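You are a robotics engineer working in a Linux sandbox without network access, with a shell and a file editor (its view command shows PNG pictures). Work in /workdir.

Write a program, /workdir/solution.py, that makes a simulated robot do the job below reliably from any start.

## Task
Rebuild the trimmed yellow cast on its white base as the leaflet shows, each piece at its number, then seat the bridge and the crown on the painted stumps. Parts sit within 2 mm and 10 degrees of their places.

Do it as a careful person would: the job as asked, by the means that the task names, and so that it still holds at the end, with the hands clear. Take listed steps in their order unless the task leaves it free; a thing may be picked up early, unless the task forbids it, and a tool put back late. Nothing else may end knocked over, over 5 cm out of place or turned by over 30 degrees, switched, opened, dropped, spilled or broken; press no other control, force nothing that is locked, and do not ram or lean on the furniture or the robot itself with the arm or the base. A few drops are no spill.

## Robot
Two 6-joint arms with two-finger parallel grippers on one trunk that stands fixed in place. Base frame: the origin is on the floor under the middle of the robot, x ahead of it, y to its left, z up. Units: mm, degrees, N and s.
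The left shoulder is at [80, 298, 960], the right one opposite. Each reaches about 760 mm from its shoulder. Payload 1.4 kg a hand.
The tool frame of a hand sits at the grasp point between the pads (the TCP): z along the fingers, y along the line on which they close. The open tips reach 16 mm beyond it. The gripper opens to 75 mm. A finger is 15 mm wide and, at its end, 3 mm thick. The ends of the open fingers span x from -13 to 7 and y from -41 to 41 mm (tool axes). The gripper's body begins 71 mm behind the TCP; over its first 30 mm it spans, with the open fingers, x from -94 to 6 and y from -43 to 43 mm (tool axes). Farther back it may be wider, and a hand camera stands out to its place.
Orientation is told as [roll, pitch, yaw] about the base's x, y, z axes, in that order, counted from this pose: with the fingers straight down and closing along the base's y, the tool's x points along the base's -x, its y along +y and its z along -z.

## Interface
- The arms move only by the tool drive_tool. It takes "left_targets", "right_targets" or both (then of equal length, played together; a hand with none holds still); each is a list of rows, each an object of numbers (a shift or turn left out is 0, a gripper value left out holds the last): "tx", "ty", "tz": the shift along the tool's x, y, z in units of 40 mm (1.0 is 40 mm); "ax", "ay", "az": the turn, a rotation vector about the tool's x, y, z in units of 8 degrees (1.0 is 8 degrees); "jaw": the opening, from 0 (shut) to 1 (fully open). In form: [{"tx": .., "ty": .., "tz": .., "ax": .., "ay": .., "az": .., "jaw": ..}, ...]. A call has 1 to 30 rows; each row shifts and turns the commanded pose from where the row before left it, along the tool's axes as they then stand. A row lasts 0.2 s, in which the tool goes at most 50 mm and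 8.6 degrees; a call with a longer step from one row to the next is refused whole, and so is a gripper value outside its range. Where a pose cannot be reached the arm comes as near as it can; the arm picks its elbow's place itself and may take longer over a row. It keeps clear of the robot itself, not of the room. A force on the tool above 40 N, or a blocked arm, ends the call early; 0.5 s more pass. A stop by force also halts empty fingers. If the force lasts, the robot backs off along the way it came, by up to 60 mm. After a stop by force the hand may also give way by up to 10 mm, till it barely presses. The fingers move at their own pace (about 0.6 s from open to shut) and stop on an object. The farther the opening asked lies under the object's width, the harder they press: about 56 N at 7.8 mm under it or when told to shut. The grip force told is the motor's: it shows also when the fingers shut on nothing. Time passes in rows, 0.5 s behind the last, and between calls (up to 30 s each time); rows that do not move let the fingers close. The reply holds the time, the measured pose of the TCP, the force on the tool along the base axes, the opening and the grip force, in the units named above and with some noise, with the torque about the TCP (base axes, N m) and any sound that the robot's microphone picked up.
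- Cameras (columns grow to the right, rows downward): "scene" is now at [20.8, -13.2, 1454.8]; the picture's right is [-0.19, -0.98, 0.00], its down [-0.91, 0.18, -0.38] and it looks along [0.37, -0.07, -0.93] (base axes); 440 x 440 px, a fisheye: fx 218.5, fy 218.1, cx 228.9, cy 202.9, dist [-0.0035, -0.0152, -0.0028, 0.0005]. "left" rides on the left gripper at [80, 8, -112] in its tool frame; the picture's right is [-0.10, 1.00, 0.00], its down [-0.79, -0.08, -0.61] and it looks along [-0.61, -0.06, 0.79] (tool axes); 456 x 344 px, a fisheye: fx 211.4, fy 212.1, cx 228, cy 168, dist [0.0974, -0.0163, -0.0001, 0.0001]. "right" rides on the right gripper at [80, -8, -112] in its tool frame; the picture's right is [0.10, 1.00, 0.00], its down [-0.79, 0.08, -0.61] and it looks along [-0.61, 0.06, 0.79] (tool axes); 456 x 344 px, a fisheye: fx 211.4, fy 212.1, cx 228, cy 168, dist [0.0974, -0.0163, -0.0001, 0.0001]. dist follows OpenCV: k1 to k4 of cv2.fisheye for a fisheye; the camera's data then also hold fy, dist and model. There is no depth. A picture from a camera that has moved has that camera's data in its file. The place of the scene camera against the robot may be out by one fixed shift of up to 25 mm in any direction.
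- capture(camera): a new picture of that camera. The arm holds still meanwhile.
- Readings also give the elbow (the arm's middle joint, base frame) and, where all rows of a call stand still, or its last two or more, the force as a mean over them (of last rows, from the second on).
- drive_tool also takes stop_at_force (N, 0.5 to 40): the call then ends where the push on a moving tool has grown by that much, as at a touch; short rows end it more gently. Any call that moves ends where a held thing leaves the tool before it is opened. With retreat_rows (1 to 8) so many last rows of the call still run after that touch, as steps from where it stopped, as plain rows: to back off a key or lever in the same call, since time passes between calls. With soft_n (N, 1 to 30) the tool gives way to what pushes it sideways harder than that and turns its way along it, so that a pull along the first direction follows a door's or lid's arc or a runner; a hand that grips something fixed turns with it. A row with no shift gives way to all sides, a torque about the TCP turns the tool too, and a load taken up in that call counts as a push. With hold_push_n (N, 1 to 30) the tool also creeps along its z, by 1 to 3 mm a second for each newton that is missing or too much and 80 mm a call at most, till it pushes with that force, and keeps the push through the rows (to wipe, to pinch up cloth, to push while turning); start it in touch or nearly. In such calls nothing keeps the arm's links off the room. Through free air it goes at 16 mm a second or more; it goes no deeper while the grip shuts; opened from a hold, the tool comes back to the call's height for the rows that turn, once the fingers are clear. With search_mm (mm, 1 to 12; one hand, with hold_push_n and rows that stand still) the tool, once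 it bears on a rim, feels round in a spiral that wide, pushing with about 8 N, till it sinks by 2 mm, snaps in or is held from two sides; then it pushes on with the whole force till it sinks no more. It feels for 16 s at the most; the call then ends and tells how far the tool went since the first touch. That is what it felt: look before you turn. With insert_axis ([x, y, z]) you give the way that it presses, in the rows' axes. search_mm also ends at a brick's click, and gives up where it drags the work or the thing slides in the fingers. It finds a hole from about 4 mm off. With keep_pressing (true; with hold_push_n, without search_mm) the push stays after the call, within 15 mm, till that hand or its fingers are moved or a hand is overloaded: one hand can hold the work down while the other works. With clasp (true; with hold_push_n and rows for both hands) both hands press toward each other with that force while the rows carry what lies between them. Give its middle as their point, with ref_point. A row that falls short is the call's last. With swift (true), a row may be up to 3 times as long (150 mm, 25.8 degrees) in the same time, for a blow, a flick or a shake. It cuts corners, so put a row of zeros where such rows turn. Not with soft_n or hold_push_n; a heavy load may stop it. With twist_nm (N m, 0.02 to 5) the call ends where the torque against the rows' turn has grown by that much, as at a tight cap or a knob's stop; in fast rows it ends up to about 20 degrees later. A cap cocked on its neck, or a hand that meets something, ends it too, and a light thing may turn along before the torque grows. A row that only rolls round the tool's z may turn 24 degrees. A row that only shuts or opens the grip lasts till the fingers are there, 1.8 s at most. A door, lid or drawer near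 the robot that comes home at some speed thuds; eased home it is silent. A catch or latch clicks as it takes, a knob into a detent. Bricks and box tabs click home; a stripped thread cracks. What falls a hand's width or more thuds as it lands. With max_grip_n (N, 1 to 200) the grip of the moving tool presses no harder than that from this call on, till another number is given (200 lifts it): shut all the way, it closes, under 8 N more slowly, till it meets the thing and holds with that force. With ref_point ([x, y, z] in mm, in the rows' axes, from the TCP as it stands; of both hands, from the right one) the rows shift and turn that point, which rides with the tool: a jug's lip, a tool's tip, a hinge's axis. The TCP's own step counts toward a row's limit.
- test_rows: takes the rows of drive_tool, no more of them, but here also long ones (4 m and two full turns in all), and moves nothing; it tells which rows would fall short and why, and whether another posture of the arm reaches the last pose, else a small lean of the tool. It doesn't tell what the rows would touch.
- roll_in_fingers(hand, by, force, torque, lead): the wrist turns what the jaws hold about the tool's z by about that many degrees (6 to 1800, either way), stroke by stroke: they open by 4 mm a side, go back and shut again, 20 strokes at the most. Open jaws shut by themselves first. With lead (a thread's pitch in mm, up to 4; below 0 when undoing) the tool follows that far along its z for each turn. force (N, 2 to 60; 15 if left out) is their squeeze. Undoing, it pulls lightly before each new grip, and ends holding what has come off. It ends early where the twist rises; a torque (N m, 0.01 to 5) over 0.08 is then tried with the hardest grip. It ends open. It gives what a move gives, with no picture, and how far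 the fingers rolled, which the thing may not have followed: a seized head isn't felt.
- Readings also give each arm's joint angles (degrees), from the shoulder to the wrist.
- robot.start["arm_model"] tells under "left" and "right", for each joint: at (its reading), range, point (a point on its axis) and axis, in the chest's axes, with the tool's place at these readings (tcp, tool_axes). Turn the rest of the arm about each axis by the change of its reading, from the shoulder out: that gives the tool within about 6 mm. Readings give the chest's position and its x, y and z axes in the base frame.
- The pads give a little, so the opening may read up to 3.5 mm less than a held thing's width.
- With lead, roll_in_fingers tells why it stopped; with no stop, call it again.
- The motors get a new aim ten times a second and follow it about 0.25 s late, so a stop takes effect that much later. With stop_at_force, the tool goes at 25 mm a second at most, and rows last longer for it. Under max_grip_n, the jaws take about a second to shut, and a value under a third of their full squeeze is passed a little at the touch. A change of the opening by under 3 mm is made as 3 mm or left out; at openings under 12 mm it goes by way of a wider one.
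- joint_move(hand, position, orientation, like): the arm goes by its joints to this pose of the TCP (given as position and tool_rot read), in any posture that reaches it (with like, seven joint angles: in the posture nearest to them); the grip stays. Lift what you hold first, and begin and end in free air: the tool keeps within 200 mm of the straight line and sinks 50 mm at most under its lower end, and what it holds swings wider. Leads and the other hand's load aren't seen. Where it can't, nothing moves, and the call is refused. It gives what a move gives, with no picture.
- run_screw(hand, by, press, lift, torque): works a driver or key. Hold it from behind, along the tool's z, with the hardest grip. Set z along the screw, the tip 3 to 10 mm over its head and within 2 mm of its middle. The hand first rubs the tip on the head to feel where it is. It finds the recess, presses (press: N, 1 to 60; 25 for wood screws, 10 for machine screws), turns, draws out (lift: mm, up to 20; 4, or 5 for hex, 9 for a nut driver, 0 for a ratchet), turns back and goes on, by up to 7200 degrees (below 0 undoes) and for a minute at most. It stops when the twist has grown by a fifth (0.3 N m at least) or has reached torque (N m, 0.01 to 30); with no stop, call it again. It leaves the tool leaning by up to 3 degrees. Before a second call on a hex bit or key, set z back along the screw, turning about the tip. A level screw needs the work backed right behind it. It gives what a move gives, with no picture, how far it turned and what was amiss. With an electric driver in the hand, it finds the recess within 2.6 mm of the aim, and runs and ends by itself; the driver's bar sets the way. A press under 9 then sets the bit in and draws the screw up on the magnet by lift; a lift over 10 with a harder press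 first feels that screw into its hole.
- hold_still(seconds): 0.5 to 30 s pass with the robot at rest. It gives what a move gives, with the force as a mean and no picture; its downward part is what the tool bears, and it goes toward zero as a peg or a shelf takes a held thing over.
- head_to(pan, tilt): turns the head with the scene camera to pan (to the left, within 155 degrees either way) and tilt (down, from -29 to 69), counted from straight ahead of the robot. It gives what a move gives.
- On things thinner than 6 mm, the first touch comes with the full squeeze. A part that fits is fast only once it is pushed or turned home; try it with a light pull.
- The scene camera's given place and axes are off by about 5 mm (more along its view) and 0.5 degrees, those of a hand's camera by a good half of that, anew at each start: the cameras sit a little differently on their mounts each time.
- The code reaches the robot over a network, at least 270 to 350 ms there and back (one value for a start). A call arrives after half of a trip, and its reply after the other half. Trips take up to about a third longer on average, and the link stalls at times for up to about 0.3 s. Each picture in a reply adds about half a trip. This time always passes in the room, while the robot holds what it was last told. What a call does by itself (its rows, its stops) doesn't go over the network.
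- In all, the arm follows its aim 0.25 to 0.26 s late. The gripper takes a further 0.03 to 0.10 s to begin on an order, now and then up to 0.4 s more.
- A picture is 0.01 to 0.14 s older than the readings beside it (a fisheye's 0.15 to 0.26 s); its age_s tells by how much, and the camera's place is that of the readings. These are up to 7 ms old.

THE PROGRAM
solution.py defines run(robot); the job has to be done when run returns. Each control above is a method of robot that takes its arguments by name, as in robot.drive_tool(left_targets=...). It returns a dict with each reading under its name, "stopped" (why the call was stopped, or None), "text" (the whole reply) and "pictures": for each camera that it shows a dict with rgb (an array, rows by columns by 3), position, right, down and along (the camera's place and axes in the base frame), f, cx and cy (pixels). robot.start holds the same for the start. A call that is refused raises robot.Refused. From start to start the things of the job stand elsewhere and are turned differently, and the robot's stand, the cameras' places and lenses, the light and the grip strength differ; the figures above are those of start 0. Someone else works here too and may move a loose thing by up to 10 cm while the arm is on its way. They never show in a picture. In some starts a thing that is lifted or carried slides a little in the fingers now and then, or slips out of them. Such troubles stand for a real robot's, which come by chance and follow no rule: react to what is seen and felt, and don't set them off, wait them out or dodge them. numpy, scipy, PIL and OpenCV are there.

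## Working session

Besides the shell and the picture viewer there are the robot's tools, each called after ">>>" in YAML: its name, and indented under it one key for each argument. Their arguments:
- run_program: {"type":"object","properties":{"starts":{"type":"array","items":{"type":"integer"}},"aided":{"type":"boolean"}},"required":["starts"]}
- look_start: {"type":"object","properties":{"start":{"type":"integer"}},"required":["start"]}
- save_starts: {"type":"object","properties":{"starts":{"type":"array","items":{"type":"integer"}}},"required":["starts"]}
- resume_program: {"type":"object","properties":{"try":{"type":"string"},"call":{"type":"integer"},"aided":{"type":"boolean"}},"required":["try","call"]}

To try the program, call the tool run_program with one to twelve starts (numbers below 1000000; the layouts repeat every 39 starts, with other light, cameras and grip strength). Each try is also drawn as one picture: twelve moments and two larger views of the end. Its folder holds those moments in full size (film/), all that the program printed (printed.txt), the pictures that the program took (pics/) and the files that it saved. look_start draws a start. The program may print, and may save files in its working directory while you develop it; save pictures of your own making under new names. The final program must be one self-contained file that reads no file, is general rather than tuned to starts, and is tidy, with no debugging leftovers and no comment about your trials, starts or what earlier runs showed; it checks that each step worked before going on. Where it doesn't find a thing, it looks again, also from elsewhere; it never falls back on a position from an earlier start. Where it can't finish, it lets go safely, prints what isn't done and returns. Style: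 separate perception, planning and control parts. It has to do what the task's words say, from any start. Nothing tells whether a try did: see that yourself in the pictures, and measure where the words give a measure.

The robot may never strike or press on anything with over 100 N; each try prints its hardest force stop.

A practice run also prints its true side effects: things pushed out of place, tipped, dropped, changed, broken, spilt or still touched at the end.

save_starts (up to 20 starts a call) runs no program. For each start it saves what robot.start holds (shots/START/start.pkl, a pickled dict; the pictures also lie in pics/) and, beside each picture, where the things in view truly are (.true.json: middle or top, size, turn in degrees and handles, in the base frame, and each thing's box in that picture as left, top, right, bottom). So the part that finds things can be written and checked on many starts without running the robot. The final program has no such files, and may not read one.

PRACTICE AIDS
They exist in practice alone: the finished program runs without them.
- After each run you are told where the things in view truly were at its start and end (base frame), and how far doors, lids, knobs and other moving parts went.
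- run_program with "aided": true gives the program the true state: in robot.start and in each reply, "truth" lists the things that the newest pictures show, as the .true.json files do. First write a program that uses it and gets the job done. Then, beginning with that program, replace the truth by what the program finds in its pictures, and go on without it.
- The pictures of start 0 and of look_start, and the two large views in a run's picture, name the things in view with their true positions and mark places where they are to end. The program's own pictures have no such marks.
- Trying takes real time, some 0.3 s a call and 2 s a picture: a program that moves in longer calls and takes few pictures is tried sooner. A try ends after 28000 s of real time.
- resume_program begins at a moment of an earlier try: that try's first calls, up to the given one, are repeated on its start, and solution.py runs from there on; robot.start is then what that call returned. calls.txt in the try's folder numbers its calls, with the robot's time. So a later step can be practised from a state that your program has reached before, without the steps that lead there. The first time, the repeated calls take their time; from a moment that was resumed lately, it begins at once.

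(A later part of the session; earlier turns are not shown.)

```bash
cd /workdir && cat src/20_models.py src/30_tracking.py
```

```text
# ======================================================================================
# The things of the job, as shapes.
# ======================================================================================

BENCH = 740.0
BASE_HEIGHT = 54.0

# In the base's frame the top face is at z = 0 and the front teeth are toward -y.
BASE_OUTLINE = [(12.01, -40.81), (30.22, -30.70), (41.23, -8.66), (41.24, 23.52), (30.16, 35.65)]
# Sockets 1 to 7: x, y, the angle of the outward direction, and the outer and inner widths.
SOCKETS = [(-25.49, 12.54, 185.4, 5.35, 3.68), (-23.89, 2.18, 193.5, 5.35, 3.68), (-21.04, -6.49, 203.1, 5.35, 3.68),
           (-11.57, -19.51, 234.6, 9.34, 5.75), (14.63, -16.95, 316.2, 9.34, 5.75), (23.99, 2.22, 346.5, 5.35, 3.68),
           (25.60, 12.55, 354.6, 5.35, 3.68)]
SOCKET_LENGTH = 8.03
BASE_DIGITS = [(-37.2, 11.3), (-35.3, -0.5), (-31.6, -10.9), (-18.2, -28.9), (23.0, -24.9), (35.2, -0.4), (37.2, 12.3)]


def prism(outline, bottom, top):
    return [(x, y, z) for z in (bottom, top) for x, y in outline]


def box(low, high):
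    return np.array(list(itertools.product(*zip(low, high))), float)


def ring(radius, count=16):
    angles = np.arange(count) * 2 * np.pi / count
    return radius * np.c_[np.cos(angles), np.sin(angles)]


def socket_pose(index):
    """A socket's mouth in the base's frame: its -y points out of the arch."""
    x, y, outward, _, _ = SOCKETS[index]
    return shift(x, y, 0) @ turn("z", outward + 90)


def base_shape():
    outline = BASE_OUTLINE + [(-x, y) for x, y in BASE_OUTLINE[::-1]]
    half, holes = SOCKET_LENGTH / 2, []
    for index, (_, _, _, outer, inner) in enumerate(SOCKETS):
        mouth = [(-outer / 2, -half, 0), (outer / 2, -half, 0), (inner / 2, half, 0), (-inner / 2, half, 0)]
        holes.append((apply(socket_pose(index), mouth), (0, 0, 1), "dark"))
    return Shape([(prism(outline, -13, 0), "white"), (prism(ring(49), -16, -12), "hidden")], holes, spacing=1.3)


BASE = base_shape()

# The cast is an arch that is sawn into seven pieces. Places on it are lengths from the front's middle.
# A piece's frame is at the root of its peg, with x along the arch and -y pointing out of it.
PIECE_NAMES = ("red die", "gap piece", "blue die", "short front piece", "long front piece", "green die", "molar piece")
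CUTS = (-53.1, -43.25, -32.5, -24.65, 0.0, 32.5, 43.25, 53.1)
PEG_PLACES = (-48.3, -37.82, -28.64, -12.31, 16.31, 37.82, 48.3)
SAW_GAP, PEG_LENGTH, STUMP_FOOT, STUMP_HEIGHT = 0.7, 9.8, 13.3, 4.6
# Half of a cross-section, as (y, z).
DIE_SECTION = ((7, 0), (7, 10.4), (3.5, STUMP_FOOT))
GAP_SECTION = ((7, 0), (7, 9.85), (4.05, 11.7), (1.4, 12.5))
GUM_SECTION = ((7, 0), (7, 9.9), (4.5, 12.5), (2.0, 14.0))
# Place, width, depth, height, and the share of the width and of the depth that is left near the top.
TEETH = ((2.5, 4.1, 5.1, 20.6, 1.0, 0.54), (8.2, 4.8, 5.1, 20.7, 1.0, 0.54), (14.65, 5.8, 7.2, 20.6, 0.82, 0.59),
         (21.4, 5.6, 8.1, 19.8, 1.0, 0.94), (28.6, 6.4, 8.3, 19.7, 0.91, 0.94), (48.3, 9.3, 9.7, 20.4, 1.0, 0.98))
# Length, outer width and inner width, at the root and at the tip.
SMALL_PEG, LARGE_PEG = ((7.1, 3.8, 2.8), (5.8, 2.6, 1.85)), ((7.1, 7.9, 4.9), (5.6, 6.5, 4.1))
# The colour, and the width and depth at the foot and at the top.
STUMPS = {0: ("red", (5.5, 6.0), (4.2, 4.8)), 2: ("blue", (3.3, 5.1), (2.4, 3.9)), 5: ("green", (5.5, 6.0), (4.2, 4.8))}
# The porcelain teeth, by the piece that they sit on: width, depth and height of the rim and of three rings.
CAPS = {0: ((7.3, 8.2, 0), (9.2, 10.3, 2.8), (9.5, 10.0, 5.5), (7.7, 7.9, 7.6)),
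        1: ((5.4, 4.9, 1.2), (10.3, 10.5, 3.0), (10.5, 10.1, 5.6), (8.3, 7.7, 7.7)),
        2: ((4.8, 6.3, 0), (6.6, 8.5, 3.4), (6.8, 8.0, 5.7), (4.4, 6.4, 7.8)),
        5: ((7.6, 7.9, 0), (9.8, 10.4, 3.0), (9.9, 10.2, 5.5), (8.4, 8.2, 7.6))}
# The racks: a board, and the height at which the porcelain sits on its posts.
RACK_SIZE, RACK_TOP, POST_HEIGHT = (48.0, 190.0), 14.8, 7.5


def arch_pose(place):
    x = 26.04 * np.sin(np.linspace(-1.5, 1.5, 601))
    y = 23.83 - 46.87 * (1 - np.abs(x / 26.04) ** 2.25) ** (1 / 2.25)
    length = np.r_[0, np.cumsum(np.hypot(np.diff(x), np.diff(y)))]
    angle = np.degrees(np.arctan2(np.gradient(y), np.gradient(x)))
    x, y, angle = (np.interp(place + length[-1] / 2, length, column) for column in (x, y, angle))
    return shift(x, y, 0) @ turn("z", angle)


def oval(width, depth, height, corners=8):
    circle = ring(1, 2 * corners)[1::2]
    outline = np.sign(circle) * np.abs(circle) ** 0.77 * [width, depth] * (0.49 + 0.24 / corners)
    return np.c_[outline, np.full(corners, height)]


def oblong(width, depth, height):
    return np.array([(x * width / 2, y * depth / 2, height) for x, y in ((-1, -1), (1, -1), (1, 1), (-1, 1))])


def tooth(width, depth, height, upper_width, upper_depth):
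    upper = width * upper_width, depth * upper_depth
    return np.vstack([oval(0.8 * width, 0.8 * depth, 12.6), oval(width, depth, 15.1),
                      oval(*upper, height - 1.7), oval(0.65 * upper[0], 0.6 * upper[1], height)])


def piece_shape(index):
    own = inverse(arch_pose(PEG_PLACES[index]))
    start, end = CUTS[index] + SAW_GAP / 2, CUTS[index + 1] - SAW_GAP / 2
    teeth = [(side * place, size) for place, *size in TEETH for side in (-1, 1)
             if start < side * place < end and index not in STUMPS]
    half = DIE_SECTION if index in STUMPS else GUM_SECTION if teeth else GAP_SECTION
    section = [(0, side * y, z) for y, z in half for side in (-1, 1)]
    slices = [apply(own @ arch_pose(place), section) for place in np.linspace(start, end, max(1, len(teeth)) + 1)]
    parts = [(np.vstack(pair), "yellow") for pair in zip(slices, slices[1:])]
    parts += [(apply(own @ arch_pose(place), tooth(*size)), "yellow") for place, size in teeth]
    peg = zip(LARGE_PEG if len(teeth) > 1 else SMALL_PEG, (0.3, -PEG_LENGTH))
    parts.append(([(side * width / 2, y * length / 2, z) for (length, outer, inner), z in peg
                   for y, width in ((-1, outer), (1, inner)) for side in (-1, 1)], "yellow"))
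    if index in STUMPS:
        colour, foot, top = STUMPS[index]
        parts.append((np.vstack([oblong(*foot, STUMP_FOOT - 0.1), oblong(*top, STUMP_FOOT + STUMP_HEIGHT)]), colour))
    return Shape(parts)


def porcelain_shape(middle, indices):
    """Porcelain teeth in the frame of the middle one, which is at the level of their rims."""
    parts = []
    for index in indices:
        rim, *rings = CAPS[index]
        points = np.vstack([oblong(*rim) if index in STUMPS else oval(*rim)] + [oval(*size, 12) for size in rings])
        parts.append((apply(inverse(arch_pose(PEG_PLACES[middle])) @ arch_pose(PEG_PLACES[index]), points), "porcelain"))
    return Shape(parts)


def resting_poses(shape):
    """The poses in which a shape lies steady on the plane z = 0, the steadiest first."""
    volumes = [ConvexHull(points).volume for points in shape.parts]
    middle = np.average([points.mean(0) for points in shape.parts], 0, volumes)
    hull, found = ConvexHull(shape.corners), []
    for plane in np.unique(hull.equations.round(3), axis=0):
        axes = Rotation.align_vectors([[0, 0, -1]], [plane[:3]])[0].as_matrix()
        points = (shape.corners - middle) @ axes.T
        height = -points[:, 2].min()
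        foot = ConvexHull(points[points[:, 2] < 0.25 - height, :2], qhull_options="QJ")
        found.append((-foot.equations[:, 2].max() / height, shift(0, 0, height) @ make_pose(axes) @ shift(*-middle)))
    poses = []
    for steadiness, pose in sorted(found, key=lambda item: -item[0]):
        if steadiness > 0.045 and all(pose[2, :3] @ other[2, :3] < 0.95 for other in poses):
            poses.append(pose)
    return poses


@dataclass(eq=False)
class Part:
    """A thing to be placed: its seat in the base's frame, and how high over that it enters.

    It stands upright on the plane z = -foot of its own frame, and in a rack its origin is at the height racked.
    """
    name: str
    shape: Shape
    material: str
    seat: np.ndarray
    entry: float
    foot: float
    racked: float

    def __post_init__(self):
        self.hull = self.shape.corners[ConvexHull(self.shape.corners).vertices]
        self.middle = (self.hull.min(0) + self.hull.max(0)) / 2
        self.upright = shift(*-self.middle[:2], self.foot)
        self.rests = [self.upright] + [pose for pose in resting_poses(self.shape) if lean(pose) > 15][:9]


PIECES = [Part(name, piece_shape(index), "yellow", arch_pose(PEG_PLACES[index]), PEG_LENGTH, PEG_LENGTH, RACK_TOP)
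          for index, name in enumerate(PIECE_NAMES)]
BRIDGE, CROWN = (Part(name, porcelain_shape(middle, indices), "porcelain", PIECES[middle].seat @ shift(0, 0, STUMP_FOOT),
                      STUMP_HEIGHT, 0.0, RACK_TOP + POST_HEIGHT)
                 for name, middle, indices in (("bridge", 1, (0, 1, 2)), ("crown", 5, (5,))))
PARTS = PIECES + [BRIDGE, CROWN]
RACK_PATCH = Shape([(box((-20, -20, -RACK_TOP), (20, 20, 0)), "wood")], spacing=20)

# The leaflet's frame is on the bench under the middle of its lower edge, with y toward its back.
LEAFLET_WIDTH, LEAFLET_LENGTH, LEAFLET_LEAN, LEAFLET_DEPTH = 420.0, 297.0, 30.0, 193.0
LEAFLET_FACE = shift(0, 0, 7.5) @ turn("x", -LEAFLET_LEAN)
LEAFLET = Shape([(apply(LEAFLET_FACE, box((-LEAFLET_WIDTH / 2, 0, 0), (LEAFLET_WIDTH / 2, 1, LEAFLET_LENGTH))), "white")], spacing=6)

# The hand, in its tool frame.
CAMERA_AXES = np.array([[-0.0978, 0.9952, 0.0], [-0.7864, -0.0773, -0.6127], [-0.6098, -0.0599, 0.7903]]).T
FULL_OPENING = 75.0


def camera_mount(hand):
    mirror = np.diag([1.0, 1.0 if hand == "left" else -1.0, 1.0])
    axes = mirror @ CAMERA_AXES @ np.diag([mirror[1, 1], 1, 1])
    return make_pose(Rotation.from_matrix(axes).as_matrix(), mirror @ [80, 8, -112])


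# Cuts through a finger: z, the x of its back edge, and from the closing plane the y of the inner
# and outer face at its front edge and of the inner face at its back edge.
FINGER_FRONT = 6.0
FINGER_CUTS = ((15.4, -6.7, 0.0, 2.55, 0.0), (-11.7, -32.0, 1.2, 7.44, 1.2), (-38.0, -64.0, 3.0, 18.4, 5.0), (-60.0, -90.0, 4.0, 24.0, 6.0))


@functools.lru_cache(maxsize=None)
def fingers_shape(tenths):
    """Both fingers in the tool's frame, at an opening in tenths of a mm."""
    parts = []
    for side in (-1, 1):
        cuts = [[(x, side * (tenths / 20 + y), z) for x, y in ((FINGER_FRONT, inner), (FINGER_FRONT, outer), (back, rear), (back, rear + 0.5 * outer))]
                for z, back, inner, outer, rear in FINGER_CUTS]
        parts += [(cuts[0] + cuts[1], "black"), (cuts[1] + cuts[2], "black"), (cuts[2] + cuts[3], "hidden")]
    return Shape(parts, spacing=1.5)


def fingers(opening):
    return fingers_shape(max(0, round(10 * opening)))


# ======================================================================================
# Perception: pictures, and the fit of a known shape to their edges.
# ======================================================================================

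# Middle and spread of log(red / green) and log(blue / green), for each kind of surface.
CHROMA = {
    "yellow": ((0.11, -0.74), (0.15, 0.30)),
    "white": ((0.01, -0.02), (0.09, 0.11)),
    "porcelain": ((0.05, -0.10), (0.10, 0.15)),
    "bench": ((-0.20, -0.10), (0.10, 0.11)),
    "wood": ((0.21, -0.25), (0.09, 0.11)),
    "red": ((1.00, -0.20), (0.55, 0.30)),
    "green": ((-0.80, -0.50), (0.42, 0.28)),
    "blue": ((-0.50, 0.55), (0.35, 0.35)),
}


def likeness(rgb, material):
    """How far colours look like that surface, from 0 to 1."""
    middle, spread = CHROMA[material]
    rgb = np.maximum(rgb, 0) + 4
    off = ((np.log(rgb[..., 0] / rgb[..., 1]) - middle[0]) / spread[0]) ** 2 \
        + ((np.log(rgb[..., 2] / rgb[..., 1]) - middle[1]) / spread[1]) ** 2
    darkest = 20 if np.hypot(*middle) < 0.5 else 8
    return np.clip((rgb.max(-1) - darkest) / 16, 0, 1) / (1 + (off / 1.2) ** 2)


class Picture:
    """A fisheye picture and the pose of its camera."""

    def __init__(self, data, white=(1, 1, 1)):
        self.rgb = np.asarray(data["rgb"], np.float32) / np.float32(white)
        self.focal = np.array([data["f"], data["fy"]])
        self.centre = np.array([data["cx"], data["cy"]])
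        self.distortion = list(data["dist"])[::-1] + [1.0]
        axes = np.array([data["right"], data["down"], data["along"]]).T
        self.camera = make_pose(Rotation.from_matrix(axes).as_matrix(), data["position"])
        self.joints = None
        self.opening = None
        self._maps = {}

    def balanced(self, white):
        self.rgb, self._maps = self.rgb / np.float32(white), {}
        return self

    def pixels(self, points):
        """Where points of the camera's frame show."""
        across = np.hypot(points[..., 0], points[..., 1]) + 1e-9
        angle = np.minimum(np.arctan2(across, points[..., 2]), 1.7)
        scale = angle * np.polyval(self.distortion, angle ** 2) / across
        return points[..., :2] * scale[..., None] * self.focal + self.centre

    def rays(self, pixels):
        """The unit rays through pixels, in the camera's frame."""
        plane = (np.asarray(pixels, float) - self.centre) / self.focal
        radius = angle = np.hypot(plane[..., 0], plane[..., 1]) + 1e-9
        for _ in range(6):
            angle = radius / np.polyval(self.distortion, angle ** 2)
        return np.concatenate([plane * (np.sin(angle) / radius)[..., None], np.cos(angle)[..., None]], -1)

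    def project(self, points):
        return self.pixels(apply(inverse(self.camera), points))

    def on_level(self, pixels, height):
        """Where the rays through pixels meet a level plane."""
        rays = self.rays(pixels) @ self.camera[:3, :3].T
        return self.camera[:3, 3] + rays * (height - self.camera[2, 3]) / np.minimum(rays[..., 2:], -1e-6)

    def covers(self, pixels, border=3):
        size = np.array(self.rgb.shape[1::-1])
        return (((pixels >= border) & (pixels <= size - 1 - border)).all(-1)
                & (np.linalg.norm(pixels - self.centre, axis=-1) < 228 - border))

    def sample(self, pixels, image=None, interpolation=cv2.INTER_LINEAR):
        image = self.rgb if image is None else image
        grid = np.asarray(pixels, np.float32).reshape(-1, pixels.shape[-2], 2)
        values = cv2.remap(image, grid, None, interpolation)
        return values.reshape(pixels.shape[:-1] + image.shape[2:])

    def map_of(self, material):
        if material not in self._maps:
            self._maps[material] = likeness(cv2.GaussianBlur(self.rgb, (0, 0), 0.6), material).astype(np.float32)
        return self._maps[material]


def nudged(pose, change):
    """The pose shifted, and turned about its own origin, along the axes of its parent frame."""
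    return make_pose(from_twist(change)[:3, :3] @ pose[:3, :3], pose[:3, 3] + change[:3])


def change_between(a, b):
    return np.r_[b[:3, 3] - a[:3, 3], Rotation.from_matrix(b[:3, :3] @ a[:3, :3].T).as_rotvec()]


def information(shifts, turns):
    """The information matrix of independent spreads in mm and in degrees."""
    return np.diag(np.r_[np.broadcast_to(shifts, 3), np.radians(np.broadcast_to(turns, 3))] ** -2.0)


@dataclass
class View:
    """A picture, with its camera and the bodies that may hide things, in the frame of a fit."""
    picture: Picture
    camera: np.ndarray
    others: list = field(default_factory=list)
    steadiness: np.ndarray = field(default_factory=lambda: information(1e-3, 1e-3))

    def meets(self, bodies, pixels):
        """The distance to the first of the bodies along each pixel's ray, its material and part."""
        rays = self.picture.rays(pixels) @ self.camera[:3, :3].T
        nearest = np.full(len(rays), np.inf)
        material, part = np.full(len(rays), "", "U8"), np.full(len(rays), -1)
        for index, (shape, pose) in enumerate(bodies):
            distance, which = shape.cast(apply(inverse(pose), self.camera[:3, 3]), rays @ pose[:3, :3])
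            nearer = distance < nearest
            nearest[nearer] = distance[nearer]
            material[nearer] = np.array(shape.materials)[which[nearer]]
            part[nearer] = which[nearer] if index == 0 else -1
        return nearest, material, part


class Edges:
    """The edges that a view shows within some pixels of those of a shape at a guessed pose."""

    STEP, PEAKS, NOISE, CLUTTER = 0.5, 3, 0.3, 0.06

    def __init__(self, view, shape, pose, reach):
        self.view, self.shape = view, shape
        self._choose(pose)
        self.offsets = np.zeros((len(self.index), self.PEAKS))
        self.scores = np.zeros((len(self.index), self.PEAKS))
        if len(self.index):
            self._measure(reach)

    def _pixels(self, pose, points):
        return self.view.picture.pixels(apply(inverse(self.view.camera) @ pose, points))

    def _choose(self, pose):
        """Keeps the outline, the sharp creases and the marks, as far as nothing hides them."""
        shape, picture = self.shape, self.view.picture
        sight = apply(inverse(pose), self.view.camera[:3, 3]) - shape.points
        facing = np.stack([(normal * unit(sight)).sum(1) for normal in (shape.n1, shape.n2)])
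        outline = (facing[0] > 0) != (facing[1] > 0)
        mark = (shape.part < 0) & (facing[0] > 0.15)
        crease = (facing.min(0) > 0.15) & shape.sharp
        index = np.flatnonzero((outline | mark | crease) & (shape.material != "hidden"))
        points, tangent = shape.points[index], shape.tangent[index]
        distance = np.linalg.norm(sight[index], axis=1)
        pixels = self._pixels(pose, points)
        along = (self._pixels(pose, points + 0.1 * tangent) - pixels) / 0.1
        outward = np.where(mark[index, None], np.cross(tangent, shape.n1[index]), (shape.n1 + shape.n2)[index])
        normal = unit(along)[:, ::-1] * [1, -1]
        normal *= np.sign(((self._pixels(pose, points + 0.1 * outward) - pixels) * normal).sum(1))[:, None]
        bodies = [(shape, pose)] + self.view.others
        probes = np.vstack([pixels - 0.5 * normal, pixels + 1.2 * normal])
        depth, material, part = (np.split(a, 2) for a in self.view.meets(bodies, probes))
        own = np.where(mark[index], part[0], shape.part[index])
        hidden = [(depth[k] < distance - 1.5) & ((part[k] != own) | (part[k] < 0)) for k in (0, 1)]
        scale = np.linalg.norm(along, axis=1)
        keep = ~hidden[0] & ~hidden[1] & picture.covers(pixels)
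        keep &= outline[index] | (shape.to_corner[index] * scale > 0.8)
        self.index, self.pixels, self.normal = index[keep], pixels[keep], normal[keep]
        self.material, self.behind = shape.material[self.index], material[1][keep]
        self.faint = self.material == self.behind
        self.weight = np.minimum(shape.length[self.index] * scale[keep] / 2, 1) * np.where(self.faint, 0.5, 1)

    def _measure(self, reach):
        """Finds the steps in colour across each edge, and rates them by the colours on their sides."""
        steps = np.arange(-reach - 2, reach + 2.01, self.STEP)
        lines = self.pixels[:, None] + steps[:, None] * self.normal[:, None]
        side = 0.7 * self.normal[:, None, ::-1] * [1, -1]
        profile = sum(self.view.picture.sample(lines + k * side, interpolation=cv2.INTER_CUBIC) for k in (-1, 0, 1)) / 3
        slope = np.sqrt(((profile[:, 2:] - profile[:, :-2]) ** 2).mean(2))
        before, height, after = slope[:, 1:-3], slope[:, 2:-2], slope[:, 3:-1]
        inside, outside = profile[:, :-6], profile[:, 6:]
        contrast = height / (2.0 + 0.03 * profile[:, 3:-3].mean(2))
        score = (height > before) * (height >= after) * contrast ** 2 / (1 + contrast ** 2)
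        for material in np.unique(self.material):
            rows = self.material == material
            if material in CHROMA:
                alike = likeness(outside[rows], material)
                score[rows] *= 0.08 + 0.92 * likeness(inside[rows], material)
                if material != "white":
                    score[rows] *= 1 - 0.8 * np.where(self.faint[rows, None], 1 - alike, alike)
                else:
                    brighter = inside[rows].mean(2) / (inside[rows].mean(2) + outside[rows].mean(2) + 1)
                    score[rows] *= np.clip(3 * brighter - 0.5, 0.1, 1)
            else:
                score[rows] *= outside[rows].sum(2) > inside[rows].sum(2)
        offsets = steps[3:-3] + self.STEP * np.clip(0.5 * (before - after) / (before - 2 * height + after - 1e-6), -1, 1)
        best = np.argsort(-score * np.exp(-0.5 * (offsets / reach) ** 2), axis=1)[:, :self.PEAKS]
        self.offsets, self.scores = np.take_along_axis(offsets, best, 1), np.take_along_axis(score, best, 1)

    def misses(self, pose, tolerance):
        """For each edge point: how far it is from the picture's edge, and how surely that is its own."""
        moved = ((self._pixels(pose, self.shape.points[self.index]) - self.pixels) * self.normal).sum(1)
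        gaps = self.offsets - moved[:, None]
        belief = self.scores * np.exp(-0.5 * (gaps / tolerance) ** 2)
        total = belief.sum(1)
        return (belief * gaps).sum(1) / (total + 1e-12), total / (total + self.CLUTTER), total

    def slopes(self, pose):
        """How each edge point moves across its edge as it shifts along the axes of the fit."""
        points = apply(pose, self.shape.points[self.index])
        probes = points + np.vstack([np.zeros(3), 0.01 * np.eye(3)])[:, None]
        pixels = self._pixels(np.eye(4), probes)
        return ((pixels[1:] - pixels[0]) * self.normal).sum(2).T / 0.01, points - pose[:3, 3]

    def equations(self, pose, tolerance):
        gaps, sureness, _ = self.misses(pose, tolerance)
        slopes, arms = self.slopes(pose)
        jacobian = np.c_[slopes, np.cross(arms, slopes)]
        weighted = jacobian.T * self.weight * sureness / max(self.NOISE, 0.6 * tolerance) ** 2
        return weighted @ jacobian, weighted @ gaps

    def support(self, pose):
        """The length of the clear edges that were found, and of those that should show."""
        clear = self.weight * ~self.faint
        return clear @ np.minimum(self.misses(pose, 0.6)[2] / 0.4, 1), clear.sum()


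@dataclass
class Fit:
    pose: np.ndarray
    information: np.ndarray
    support: float
    evidence: float
    poses: list


def fit_shape(shape, guess, prior, views, reaches=(5, 3, 2, 2), expected=None, shifts=0):
    """The pose at which the shape's edges lie on those of the views.

    prior is the information that the expected pose (by default the guess) carries. Each view
    may see the shape a little off the common pose, as far as its steadiness allows; shifts
    are first guesses of that.
    """
    pose, expected = guess, guess if expected is None else expected
    slack = np.zeros((len(views), 6))
    slack[:, :3] = shifts
    for reach in reaches:
        edges = [Edges(view, shape, nudged(pose, own), reach) for view, own in zip(views, slack)]
        for tolerance in np.maximum(reach * np.array([0.55, 0.4, 0.3, 0.22]), 0.45):
            total, pull, terms = prior.copy(), prior @ change_between(pose, expected), []
            for view, found, own in zip(views, edges, slack):
                hessian, gradient = found.equations(nudged(pose, own), tolerance)
                give = np.linalg.inv(hessian + view.steadiness)
                rest = give @ (gradient - view.steadiness @ own)
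                total += hessian - hessian @ give @ hessian
                pull += gradient - hessian @ rest
                terms.append((rest, give @ hessian))
            step = np.linalg.solve(total, pull)
            pose = nudged(pose, step)
            slack += [rest - coupling @ step for rest, coupling in terms]
    poses = [nudged(pose, own) for own in slack]
    found, due = np.sum([e.support(own) for e, own in zip(edges, poses)], axis=0)
    return Fit(pose, total, found / (due + 1), found, poses)
```

```bash
cd /workdir && cat src/35_finding.py src/40_calibration.py src/45_survey.py
```

```text
# ======================================================================================
# Perception: finding things without a close guess.
# ======================================================================================

def level_grid(middle, half, step, height):
    """Points on a level plane around a middle, indexed by x and y."""
    x, y = (np.arange(m - h, m + h + step / 2, step) for m, h in zip(middle[:2], np.broadcast_to(half, 2)))
    return np.dstack([*np.meshgrid(x, y, indexing="ij"), np.full((len(x), len(y)), float(height))])


def find_white_disc(picture, middle, half):
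    """The likeliest middle of the base: a white disc that has bench or wood around it."""
    step = 2.5
    grid = level_grid(middle, np.add(half, 70), step, BENCH + BASE_HEIGHT - 8)
    pixels = picture.project(grid)
    white, yellow, bench, wood = (picture.sample(pixels, picture.map_of(m)) for m in ("white", "yellow", "bench", "wood"))
    white *= np.clip((picture.sample(pixels).mean(2) - 40) / 25, 0, 1)
    radius = step * np.hypot(*np.mgrid[-28:29, -28:29])
    disc, rim = (mask.astype(np.float32) / mask.sum() for mask in (radius < 46, (radius > 53) & (radius < 68)))
    inside = white + 0.5 * yellow - bench - wood
    score = cv2.filter2D(inside, -1, disc) + cv2.filter2D(bench + wood - 0.5 * white, -1, rim)
    score = score[28:-28, 28:-28]
    best = np.unravel_index(score.argmax(), score.shape)
    return grid[28:-28, 28:-28][best] if score[best] > 0.45 else None


def track_base(view, guess, riders=(), reaches=(5, 3, 2, 2), spread=(10, 5)):
    """Fits the base in one view; riders are the shapes that sit on it, with their poses on it."""
    view = View(view.picture, view.camera, view.others + [(shape, guess @ pose) for shape, pose in riders])
    return fit_shape(BASE, guess, information(*spread), [view], reaches)


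def find_base(view, middle, half, riders=()):
    """Seeks the white disc, then in it the block's outline and its dark sockets and numbers."""
    centre = find_white_disc(view.picture, middle, half)
    if centre is None:
        return None
    step, top = 1.25, BENCH + BASE_HEIGHT
    grid = level_grid(centre, 90, step, top)
    grey = np.log(view.picture.sample(view.picture.project(grid)).min(2) + 5)
    white = view.picture.sample(view.picture.project(grid), view.picture.map_of("white"))
    square = np.ones((9, 9), np.uint8)
    spots = np.minimum(cv2.morphologyEx(grey, cv2.MORPH_BLACKHAT, square), 0.6) * cv2.morphologyEx(white, cv2.MORPH_CLOSE, square)
    steps = np.minimum(np.hypot(*np.gradient(grey)), 0.12) * cv2.dilate(white, square[:3, :3]) / 0.2
    spots, steps = (cv2.GaussianBlur(m, (0, 0), 1.3) - cv2.GaussianBlur(m, (0, 0), 5) for m in (spots, steps))
    dark = np.array([socket[:2] for socket in SOCKETS] + BASE_DIGITS)
    outline = BASE.points[(BASE.part == 0) & (BASE.points[:, 2] > -0.01), :2][::4]
    margin, rated = 42, []
    size = len(grid) - 2 * margin
    for angle, scale in itertools.product(range(0, 360, 5), (0.88, 0.94, 1.0, 1.06, 1.12)):
        score = 0
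        for image, points in ((spots, dark), (steps, outline)):
            cells = np.round(points @ turn("z", angle)[:2, :2].T * scale / step).astype(int) + margin
            score = score + sum(image[i:i + size, j:j + size] for i, j in cells) / len(cells)
        i, j = np.unravel_index(score.argmax(), score.shape)
        eye = view.camera[:3, 3]
        rated.append((score[i, j], shift(*(eye + (grid[i + margin, j + margin] - eye) / scale)) @ turn("z", angle)))
    rated.sort(key=lambda item: -item[0])
    fits = [track_base(view, guess, riders, (7, 5, 3, 2, 2)) for _, guess in rated[:8]]
    best = max(fits, key=lambda fit: fit.support)
    return best if best.support > 0.75 and best.evidence > 40 else None


def find_leaflet(pictures, middle, half, angles):
    """The pose at which the leaflet's outline is brightest inside against its outside."""
    across, up = np.linspace(-0.45, 0.45, 6) * LEAFLET_WIDTH, np.linspace(0.1, 0.9, 4) * LEAFLET_LENGTH
    rim = np.array([(x, 0, z) for x in across for z in (0, LEAFLET_LENGTH)]
                   + [(side * LEAFLET_WIDTH / 2, 0, z) for z in up for side in (-1, 1)])
    outward = np.array([(0, 0, side) for _ in across for side in (-1, 1)] + [(side, 0, 0) for _ in up for side in (-1, 1)])
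    papers = [np.log(cv2.morphologyEx(p.rgb.min(2), cv2.MORPH_CLOSE, np.ones((3, 3))) + 30) for p in pictures]
    for step, band in ((12, 14), (4, 6), (1.5, 3)):
        places, best = level_grid(middle, half, step, BENCH).reshape(-1, 3), (-np.inf,)
        for angle in np.arange(angles[0], angles[1] + 0.1, step / 3):
            probes = [places[:, None] + apply(turn("z", angle) @ LEAFLET_FACE, rim + k * band * outward) for k in (-1, 1)]
            score = 0
            for picture, paper in zip(pictures, papers):
                inner, outer = (picture.project(points) for points in probes)
                contrast = np.clip(picture.sample(inner, paper) - picture.sample(outer, paper), -0.1, 0.3)
                score = score + (contrast * picture.covers(inner) * picture.covers(outer)).mean(1)
            best = max(best, (score.max(), angle, tuple(places[score.argmax()])))
        score, angle, middle = best
        half, angles = 1.5 * step, (angle - step / 2, angle + step / 2)
    return shift(*middle) @ turn("z", angle) if score > 0.07 else None


# ======================================================================================
# Perception: what the arms' readings miss, learnt from their views of the base.
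# ======================================================================================

class Calibration:
    """An arm's true tool and camera: offsets of its joints, of its camera's mount and of its height."""

    SPREAD = np.array([2, 0.6, 0.6, 3.5, 1.2, 3.5, 3, 3, 3, 0.35, 0.35, 0.35, 2])

    def __init__(self, hand):
        self.kinematics = Kinematics(hand)
        self.nominal_mount = camera_mount(hand)
        self.white = np.ones(3)
        self.fingers = None
        self.take(np.zeros(len(self.SPREAD)))

    def take(self, values):
        self.values = values
        self.mount = nudged(self.nominal_mount, np.r_[values[6:9], np.radians(values[9:12])])
        self.lift = shift(0, 0, values[12])

    def offsets(self, joints):
        """The fixed offsets, the sag of the outstretched arm, and that of the wrist under a tilted hand."""
        lift, fore, tilt = np.moveaxis(np.radians(np.cumsum(joints[..., 1:4] + self.values[1:4], -1)), -1, 0)
        arm = 0.6 * (np.sin(lift) + np.sin(fore) - 1.5)
        wrist = 0.5 * np.sin(tilt) + 0.12 * np.tanh(12 * np.sin(tilt))
        return self.values[:6] + arm[..., None] * np.eye(6)[1] + wrist[..., None] * np.eye(6)[3]

    def tool(self, joints):
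        return self.lift @ self.kinematics.forward(joints + self.offsets(joints))

    def camera(self, joints):
        return self.tool(joints) @ self.mount

    def joints_for(self, poses):
        joints = self.kinematics.solve(inverse(self.lift) @ poses)
        return joints - self.offsets(joints - self.values[:6])


class Sighting:
    """A thing as one arm's camera saw it, in that camera's frame."""

    def __init__(self, calibration, view, fit, doubt=(0.35, 0.12)):
        self.calibration, self.joints = calibration, view.picture.joints
        self.pose = inverse(view.camera) @ fit.pose
        axes = np.kron(np.eye(2), view.camera[:3, :3].T)
        covariance = axes @ np.linalg.inv(fit.information) @ axes.T + np.linalg.inv(information(*doubt))
        self.weight = np.linalg.cholesky(np.linalg.inv(covariance)).T

    def miss(self, camera, pose):
        return self.weight @ change_between(inverse(camera) @ pose, self.pose)


def sight_fingers(calibration, pictures):
    """Tells the calibration where its camera sees the open fingers. Returns whether it does."""
    views = [View(picture, calibration.nominal_mount) for picture in pictures]
    fit = fit_shape(fingers(pictures[0].opening), np.eye(4), information(3.5, 0.4), views, (12, 8, 6, 4, 3, 2))
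    if fit.support > 0.6:
        calibration.fingers = Sighting(calibration, views[0], fit, (0.1, 1.0))
    return fit.support > 0.6


def calibrate(sightings):
    """Fits the calibrations to sightings of the resting base. Returns its pose and each one's misfit."""
    calibrations = list({id(s.calibration): s.calibration for s in sightings}.values())
    first = sightings[0].calibration.camera(sightings[0].joints) @ sightings[0].pose
    trust = np.ones(len(sightings))

    def base_pose(x):
        return shift(x[0], x[1], BENCH + BASE_HEIGHT) @ turn("z", x[2])

    def misses(x):
        for calibration, values in zip(calibrations, x[3:].reshape(len(calibrations), -1)):
            calibration.take(values)
        base = base_pose(x)
        return np.array([s.miss(s.calibration.camera(s.joints), base) for s in sightings])

    def residuals(x):
        return np.concatenate([(misses(x) * trust[:, None]).ravel()] + [c.values / c.SPREAD for c in calibrations]
                              + [c.fingers.miss(c.mount, np.eye(4)) for c in calibrations if c.fingers])

    x = np.concatenate([[*first[:2, 3], heading(first)]] + [c.values for c in calibrations])
    for _ in range(4):
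        x = least_squares(residuals, x, method="lm", xtol=1e-5).x
        misfit = np.linalg.norm(misses(x), axis=1)
        trust = 1 / np.sqrt(1 + (misfit / max(4, 1.5 * np.median(misfit))) ** 4)
    return base_pose(x), misfit


# ======================================================================================
# Perception: the survey of the bench, and telling which part lies how.
# ======================================================================================

CELL = 3.0
GRID = level_grid((490, 0), (390, 540), CELL, BENCH)
CLUTTER = 58.0


def cell_of(points):
    index = np.round((points[..., :2] - GRID[0, 0, :2]) / CELL).astype(int)
    return np.clip(index[..., 0], 0, GRID.shape[0] - 1), np.clip(index[..., 1], 0, GRID.shape[1] - 1)


def disc(radius):
    size = 2 * int(round(radius)) + 1
    return cv2.getStructuringElement(cv2.MORPH_ELLIPSE, (size, size))


def white_gains(picture, base):
    """The gains that make the top of the base neutral."""
    points = apply(base, level_grid((0, 0), 28, 2, 0))
    colours = picture.sample(picture.project(points)).reshape(-1, 3)
    colours = colours[(colours.min(1) > 45) & (colours.max(1) < 250)]
    return np.median(colours / colours[:, 1:2], 0) / np.exp([0.01, 0, -0.02]) if len(colours) > 100 else np.ones(3)


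class Survey:
    """Gathers what pictures tell of each cell of the bench: how low it is free, and its colour."""

    LEVELS = np.array([0, 8, RACK_TOP, 24, 34, 46])
    RANGE = 340.0
    # Where parts are sought: their material, and the height of their middle on the bench or in a rack.
    LAYERS = (("yellow", 6.0), ("yellow", 17.0), ("porcelain", 4.5), ("porcelain", 26.0))

    def __init__(self):
        self.free = np.zeros((len(self.LEVELS),) + GRID.shape[:2], np.uint8)
        self.wood = np.zeros(GRID.shape[:2], np.uint8)
        self.ayes, self.noes = np.zeros((2, len(self.LAYERS)) + GRID.shape[:2], np.uint8)

    def add(self, picture):
        def at(height, mask):
            points = GRID + [0, 0, height]
            near = np.linalg.norm(points - picture.camera[:3, 3], axis=2) < self.RANGE
            pixels = picture.project(points[near])
            whole = np.round(pixels[picture.covers(pixels)]).astype(int)
            near[near] = picture.covers(pixels)
            values = np.zeros(near.shape + mask.shape[2:], np.uint8)
            values[near] = mask[whole[:, 1], whole[:, 0]]
            return values

        masks = {name: np.uint8(picture.map_of(name) > 0.45) for name in ("bench", "wood", "yellow", "porcelain")}
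        bench, ground = cv2.erode(masks["bench"], disc(1)), cv2.erode(masks["bench"] | masks["wood"], disc(1))
        self.free += np.maximum.accumulate([at(level, ground if level >= RACK_TOP else bench) for level in self.LEVELS])
        self.wood += at(RACK_TOP, masks["wood"])
        masks["porcelain"] &= picture.rgb.min(2) > 40
        for layer, (material, height) in enumerate(self.LAYERS):
            mask = ndimage.grey_opening(masks[material], 2)
            votes = at(height, np.dstack([cv2.dilate(mask, disc(1)), ground & (1 - cv2.dilate(mask, disc(3)))]))
            self.ayes[layer] += votes[..., 0]
            self.noes[layer] += votes[..., 1]

    def bench(self):
        """The cells where the bench is bare."""
        bare = cv2.morphologyEx(np.uint8(self.free[0] >= 2), cv2.MORPH_OPEN, disc(1))
        labels, count = ndimage.label(bare)
        return (np.bincount(labels.ravel()) > 150)[labels] & (bare > 0)

    def racks(self):
        """The cells of the wooden racks, with what stands on them."""
        return cv2.morphologyEx(np.uint8((self.wood >= 2) & (self.free[0] <= self.wood // 3)), cv2.MORPH_OPEN, disc(2)) > 0

    def heights(self):
        """An upper bound of how high things stand in each cell; nothing stands beside the bench."""
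        heights = np.r_[self.LEVELS, CLUTTER][(self.free < 2).sum(0)]
        heights[self.racks()] = RACK_TOP
        outline = np.zeros(heights.shape, np.uint8)
        if self.bench().any():
            cv2.fillConvexPoly(outline, cv2.convexHull(np.argwhere(self.bench())[:, ::-1].astype(np.int32)), 1)
            heights[outline == 0] = 0
        return heights

    def spots(self, material):
        """The places that show a material from several sides, the clearest first."""
        layers = [k for k, layer in enumerate(self.LAYERS) if layer[0] == material]
        ayes, noes = self.ayes[layers].astype(np.float32), self.noes[layers].astype(np.float32)
        scores = ndimage.gaussian_filter((ayes - noes) / (ayes + noes + 1.5), (0, 0.8, 0.8))
        score, heights = scores.max(0), self.heights()
        if material == "porcelain":
            around = np.float32(disc(8)) - np.pad(disc(5), 3)
            score[cv2.filter2D(np.float32(heights <= RACK_TOP), -1, around / around.sum()) < 0.6] = 0
        peaks = np.argwhere((score == ndimage.maximum_filter(score, 9)) & (score > 0.25))
        return [GRID[i, j] + [0, 0, self.LAYERS[layers[scores[:, i, j].argmax()]][1]]
                for i, j in sorted(peaks, key=lambda cell: -score[tuple(cell)])]

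    def rack_at(self, point):
        """The pose of the rack under a point: its y runs along it, toward that point."""
        labels = ndimage.label(cv2.morphologyEx(np.uint8(self.racks()), cv2.MORPH_CLOSE, disc(4)))[0]
        label = labels[cell_of(point)]
        if label == 0 or (labels == label).sum() * CELL ** 2 < 0.4 * np.prod(RACK_SIZE):
            return None
        middle, size, angle = cv2.minAreaRect(np.float32(GRID[labels == label][:, :2]))
        pose = shift(*middle, BENCH + RACK_TOP) @ turn("z", angle + 90 * (size[0] > size[1]))
        return pose if apply(inverse(pose), point)[1] > 0 else pose @ turn("z", 180)


def colour_map(picture, material):
    """How far each pixel looks like a part of that material, its painted stump included."""
    colours = ("yellow", "red", "green", "blue") if material == "yellow" else (material,)
    return np.max([picture.map_of(colour) for colour in colours], 0)


def blob_near(view, material, point):
    """The pixels of the patch of a part's colour that shows near a point, or None."""
    mask = np.uint8(colour_map(view.picture, material) > 0.35)
    labels, count = ndimage.label(cv2.morphologyEx(cv2.morphologyEx(mask, cv2.MORPH_OPEN, disc(1)), cv2.MORPH_CLOSE, disc(1)))
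    pixels = np.argwhere(labels)[:, ::-1]
    sight = apply(inverse(view.camera), point)
    off = np.linalg.norm(np.cross(view.picture.rays(pixels), sight), axis=1)
    votes = np.bincount(labels[labels > 0], np.exp(-0.5 * (off / 7) ** 2), count + 1)
    if votes.max() < 12:
        return None
    return pixels[(labels[labels > 0] == votes.argmax()) & (off < 32)]


def silhouette(view, blob, points):
    """Compares stacks of points with a blob: how far the outlines differ, and the shift that matches them (mm)."""
    rays = view.picture.rays(blob) @ view.camera[:3, :3].T
    along = unit(rays.mean(0))
    across = unit(np.cross(along, view.camera[:3, 0]))
    plane, directions = np.array([across, np.cross(along, across)]), ring(1, 16)
    sight = points - view.camera[:3, 3]
    seen, expected = (((v @ plane.T / (v @ along)[..., None]) @ directions.T).max(-2) for v in (rays, sight))
    gaps = (seen - expected) * np.linalg.norm(sight.mean(-2), axis=-1, keepdims=True)
    move = gaps @ directions / 8
    return np.sqrt(((gaps - move @ directions.T) ** 2).mean(-1)), move @ plane


def number_contrast(view, part, pose, side):
    """How much darker than its face the number's place shows on the outer (-1) or inner (1) face, or None."""
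    normal = side * pose[:3, 1]
    if normal @ unit(view.camera[:3, 3] - pose[:3, 3]) < 0.4:
        return None
    points = apply(inverse(view.camera) @ pose @ shift(0, 7 * side, 5) @ turn("x", 90), level_grid((0, 0), (1.8, 2.7), 0.3, 0))
    red = view.picture.sample(view.picture.pixels(points))[..., 0]
    return 1 - np.percentile(red, 12) / max(np.percentile(red, 88), 1)


def agreement(part, fit, views, blobs):
    """How well a fitted part explains the views: by its edges, its area, its stump's colour and its number."""
    overlaps, stump, numbers = [], [], []
    for view, blob, pose in zip(views, blobs, fit.poses):
        corners = np.vstack([blob, view.picture.pixels(apply(inverse(view.camera) @ pose, part.hull))])
        pixels = np.mgrid[tuple(slice(int(low), int(high) + 2) for low, high in zip(corners.min(0), corners.max(0)))].reshape(2, -1).T
        pixels = pixels[view.picture.covers(pixels)]
        _, material, index = view.meets([(part.shape, pose)] + view.others, pixels)
        drawn, seen = index >= 0, np.isin(pixels @ [1, 1000], blob @ [1, 1000])
        overlaps.append((drawn & seen).sum() / ((drawn | seen).sum() + 1))
        for colour in ("red", "green", "blue"):
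            painted = view.picture.map_of(colour)[pixels[:, 1], pixels[:, 0]] > 0.4
            stump.append([(painted & (material == colour)).sum(), ((painted & seen) | (material == colour)).sum()])
        if part.material == "yellow":
            contrasts = [(side, number_contrast(view, part, pose, side)) for side in (-1, 1)]
            numbers += [-side * np.clip(contrast - 0.2, -0.15, 0.15) for side, contrast in contrasts if contrast is not None]
    matched, due = np.sum(stump, 0)
    return np.mean(overlaps) + 0.5 * fit.support + 0.3 * ((matched + 10) / (due + 10) - 1) + np.sum(numbers) / max(1, len(numbers))


@dataclass
class Find:
    """A part as it was found: on the bench or in a rack."""
    part: Part
    pose: np.ndarray
    racked: bool
    score: float = 0.0

    def support(self):
        """The bodies that hide its underside."""
        return [(RACK_PATCH, shift(*self.pose[:2, 3], BENCH + RACK_TOP))] if self.racked else []

    def prior(self, across, yaw):
        tilt = 0.7 if lean(self.pose) < 1 else 3.0 if self.part.material == "yellow" else 8.0
        return information((across, across, 1.0), (tilt, tilt, yaw))


def identify(parts, views, point, racked):
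    """Which of the parts, all of one material, lies at a point and how: the likely finds, the best first."""
    blobs = [blob_near(view, parts[0].material, point) for view in views]
    views, blobs = [v for v, b in zip(views, blobs) if b is not None], [b for b in blobs if b is not None]
    if not views:
        return []
    guesses = []
    for part in parts:
        rests = [shift(0, 0, part.racked - part.foot) @ part.upright] if racked else part.rests
        outline = part.shape.corners[part.shape.corners[:, 2] > -0.1] if racked else part.hull
        for rest in rests:
            poses = np.array([shift(*point[:2], BENCH) @ turn("z", yaw) @ rest for yaw in range(0, 360, 12)])
            for _ in range(2):
                points = outline @ poses[:, :3, :3].transpose(0, 2, 1) + poses[:, None, :3, 3]
                misses, moves = zip(*(silhouette(view, blob, points) for view, blob in zip(views, blobs)))
                poses[:, :2, 3] += 1.3 * np.mean(moves, 0)[:, :2]
            miss = np.mean(misses, 0)
            best = np.flatnonzero(miss <= np.minimum(np.roll(miss, 1), np.roll(miss, -1)))
            guesses += [(miss[k], Find(part, poses[k], racked)) for k in best]
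    finds = []
    for _, guess in sorted(guesses, key=lambda item: item[0])[:7 + 2 * len(parts)]:
        starts = [silhouette(view, blob, apply(guess.pose, guess.part.shape.corners[guess.part.shape.corners[:, 2] > -0.1]
                                               if racked else guess.part.hull))[1] for view, blob in zip(views, blobs)]
        own = [View(view.picture, view.camera, view.others + guess.support(), view.steadiness) for view in views]
        fit = fit_shape(guess.part.shape, guess.pose, guess.prior(6, 15), own, (4, 3, 2), shifts=starts)
        finds.append(Find(guess.part, settled(guess, fit.pose), racked, agreement(guess.part, fit, own, blobs)))
    return sorted(finds, key=lambda find: -find.score)


def settled(find, pose):
    """A fitted pose of a found part, put back on what bears it."""
    if lean(find.pose) < 1:
        return shift(*pose[:2, 3], find.pose[2, 3]) @ turn("z", heading(pose))
    return shift(0, 0, BENCH - apply(pose, find.part.hull)[:, 2].min()) @ pose
```

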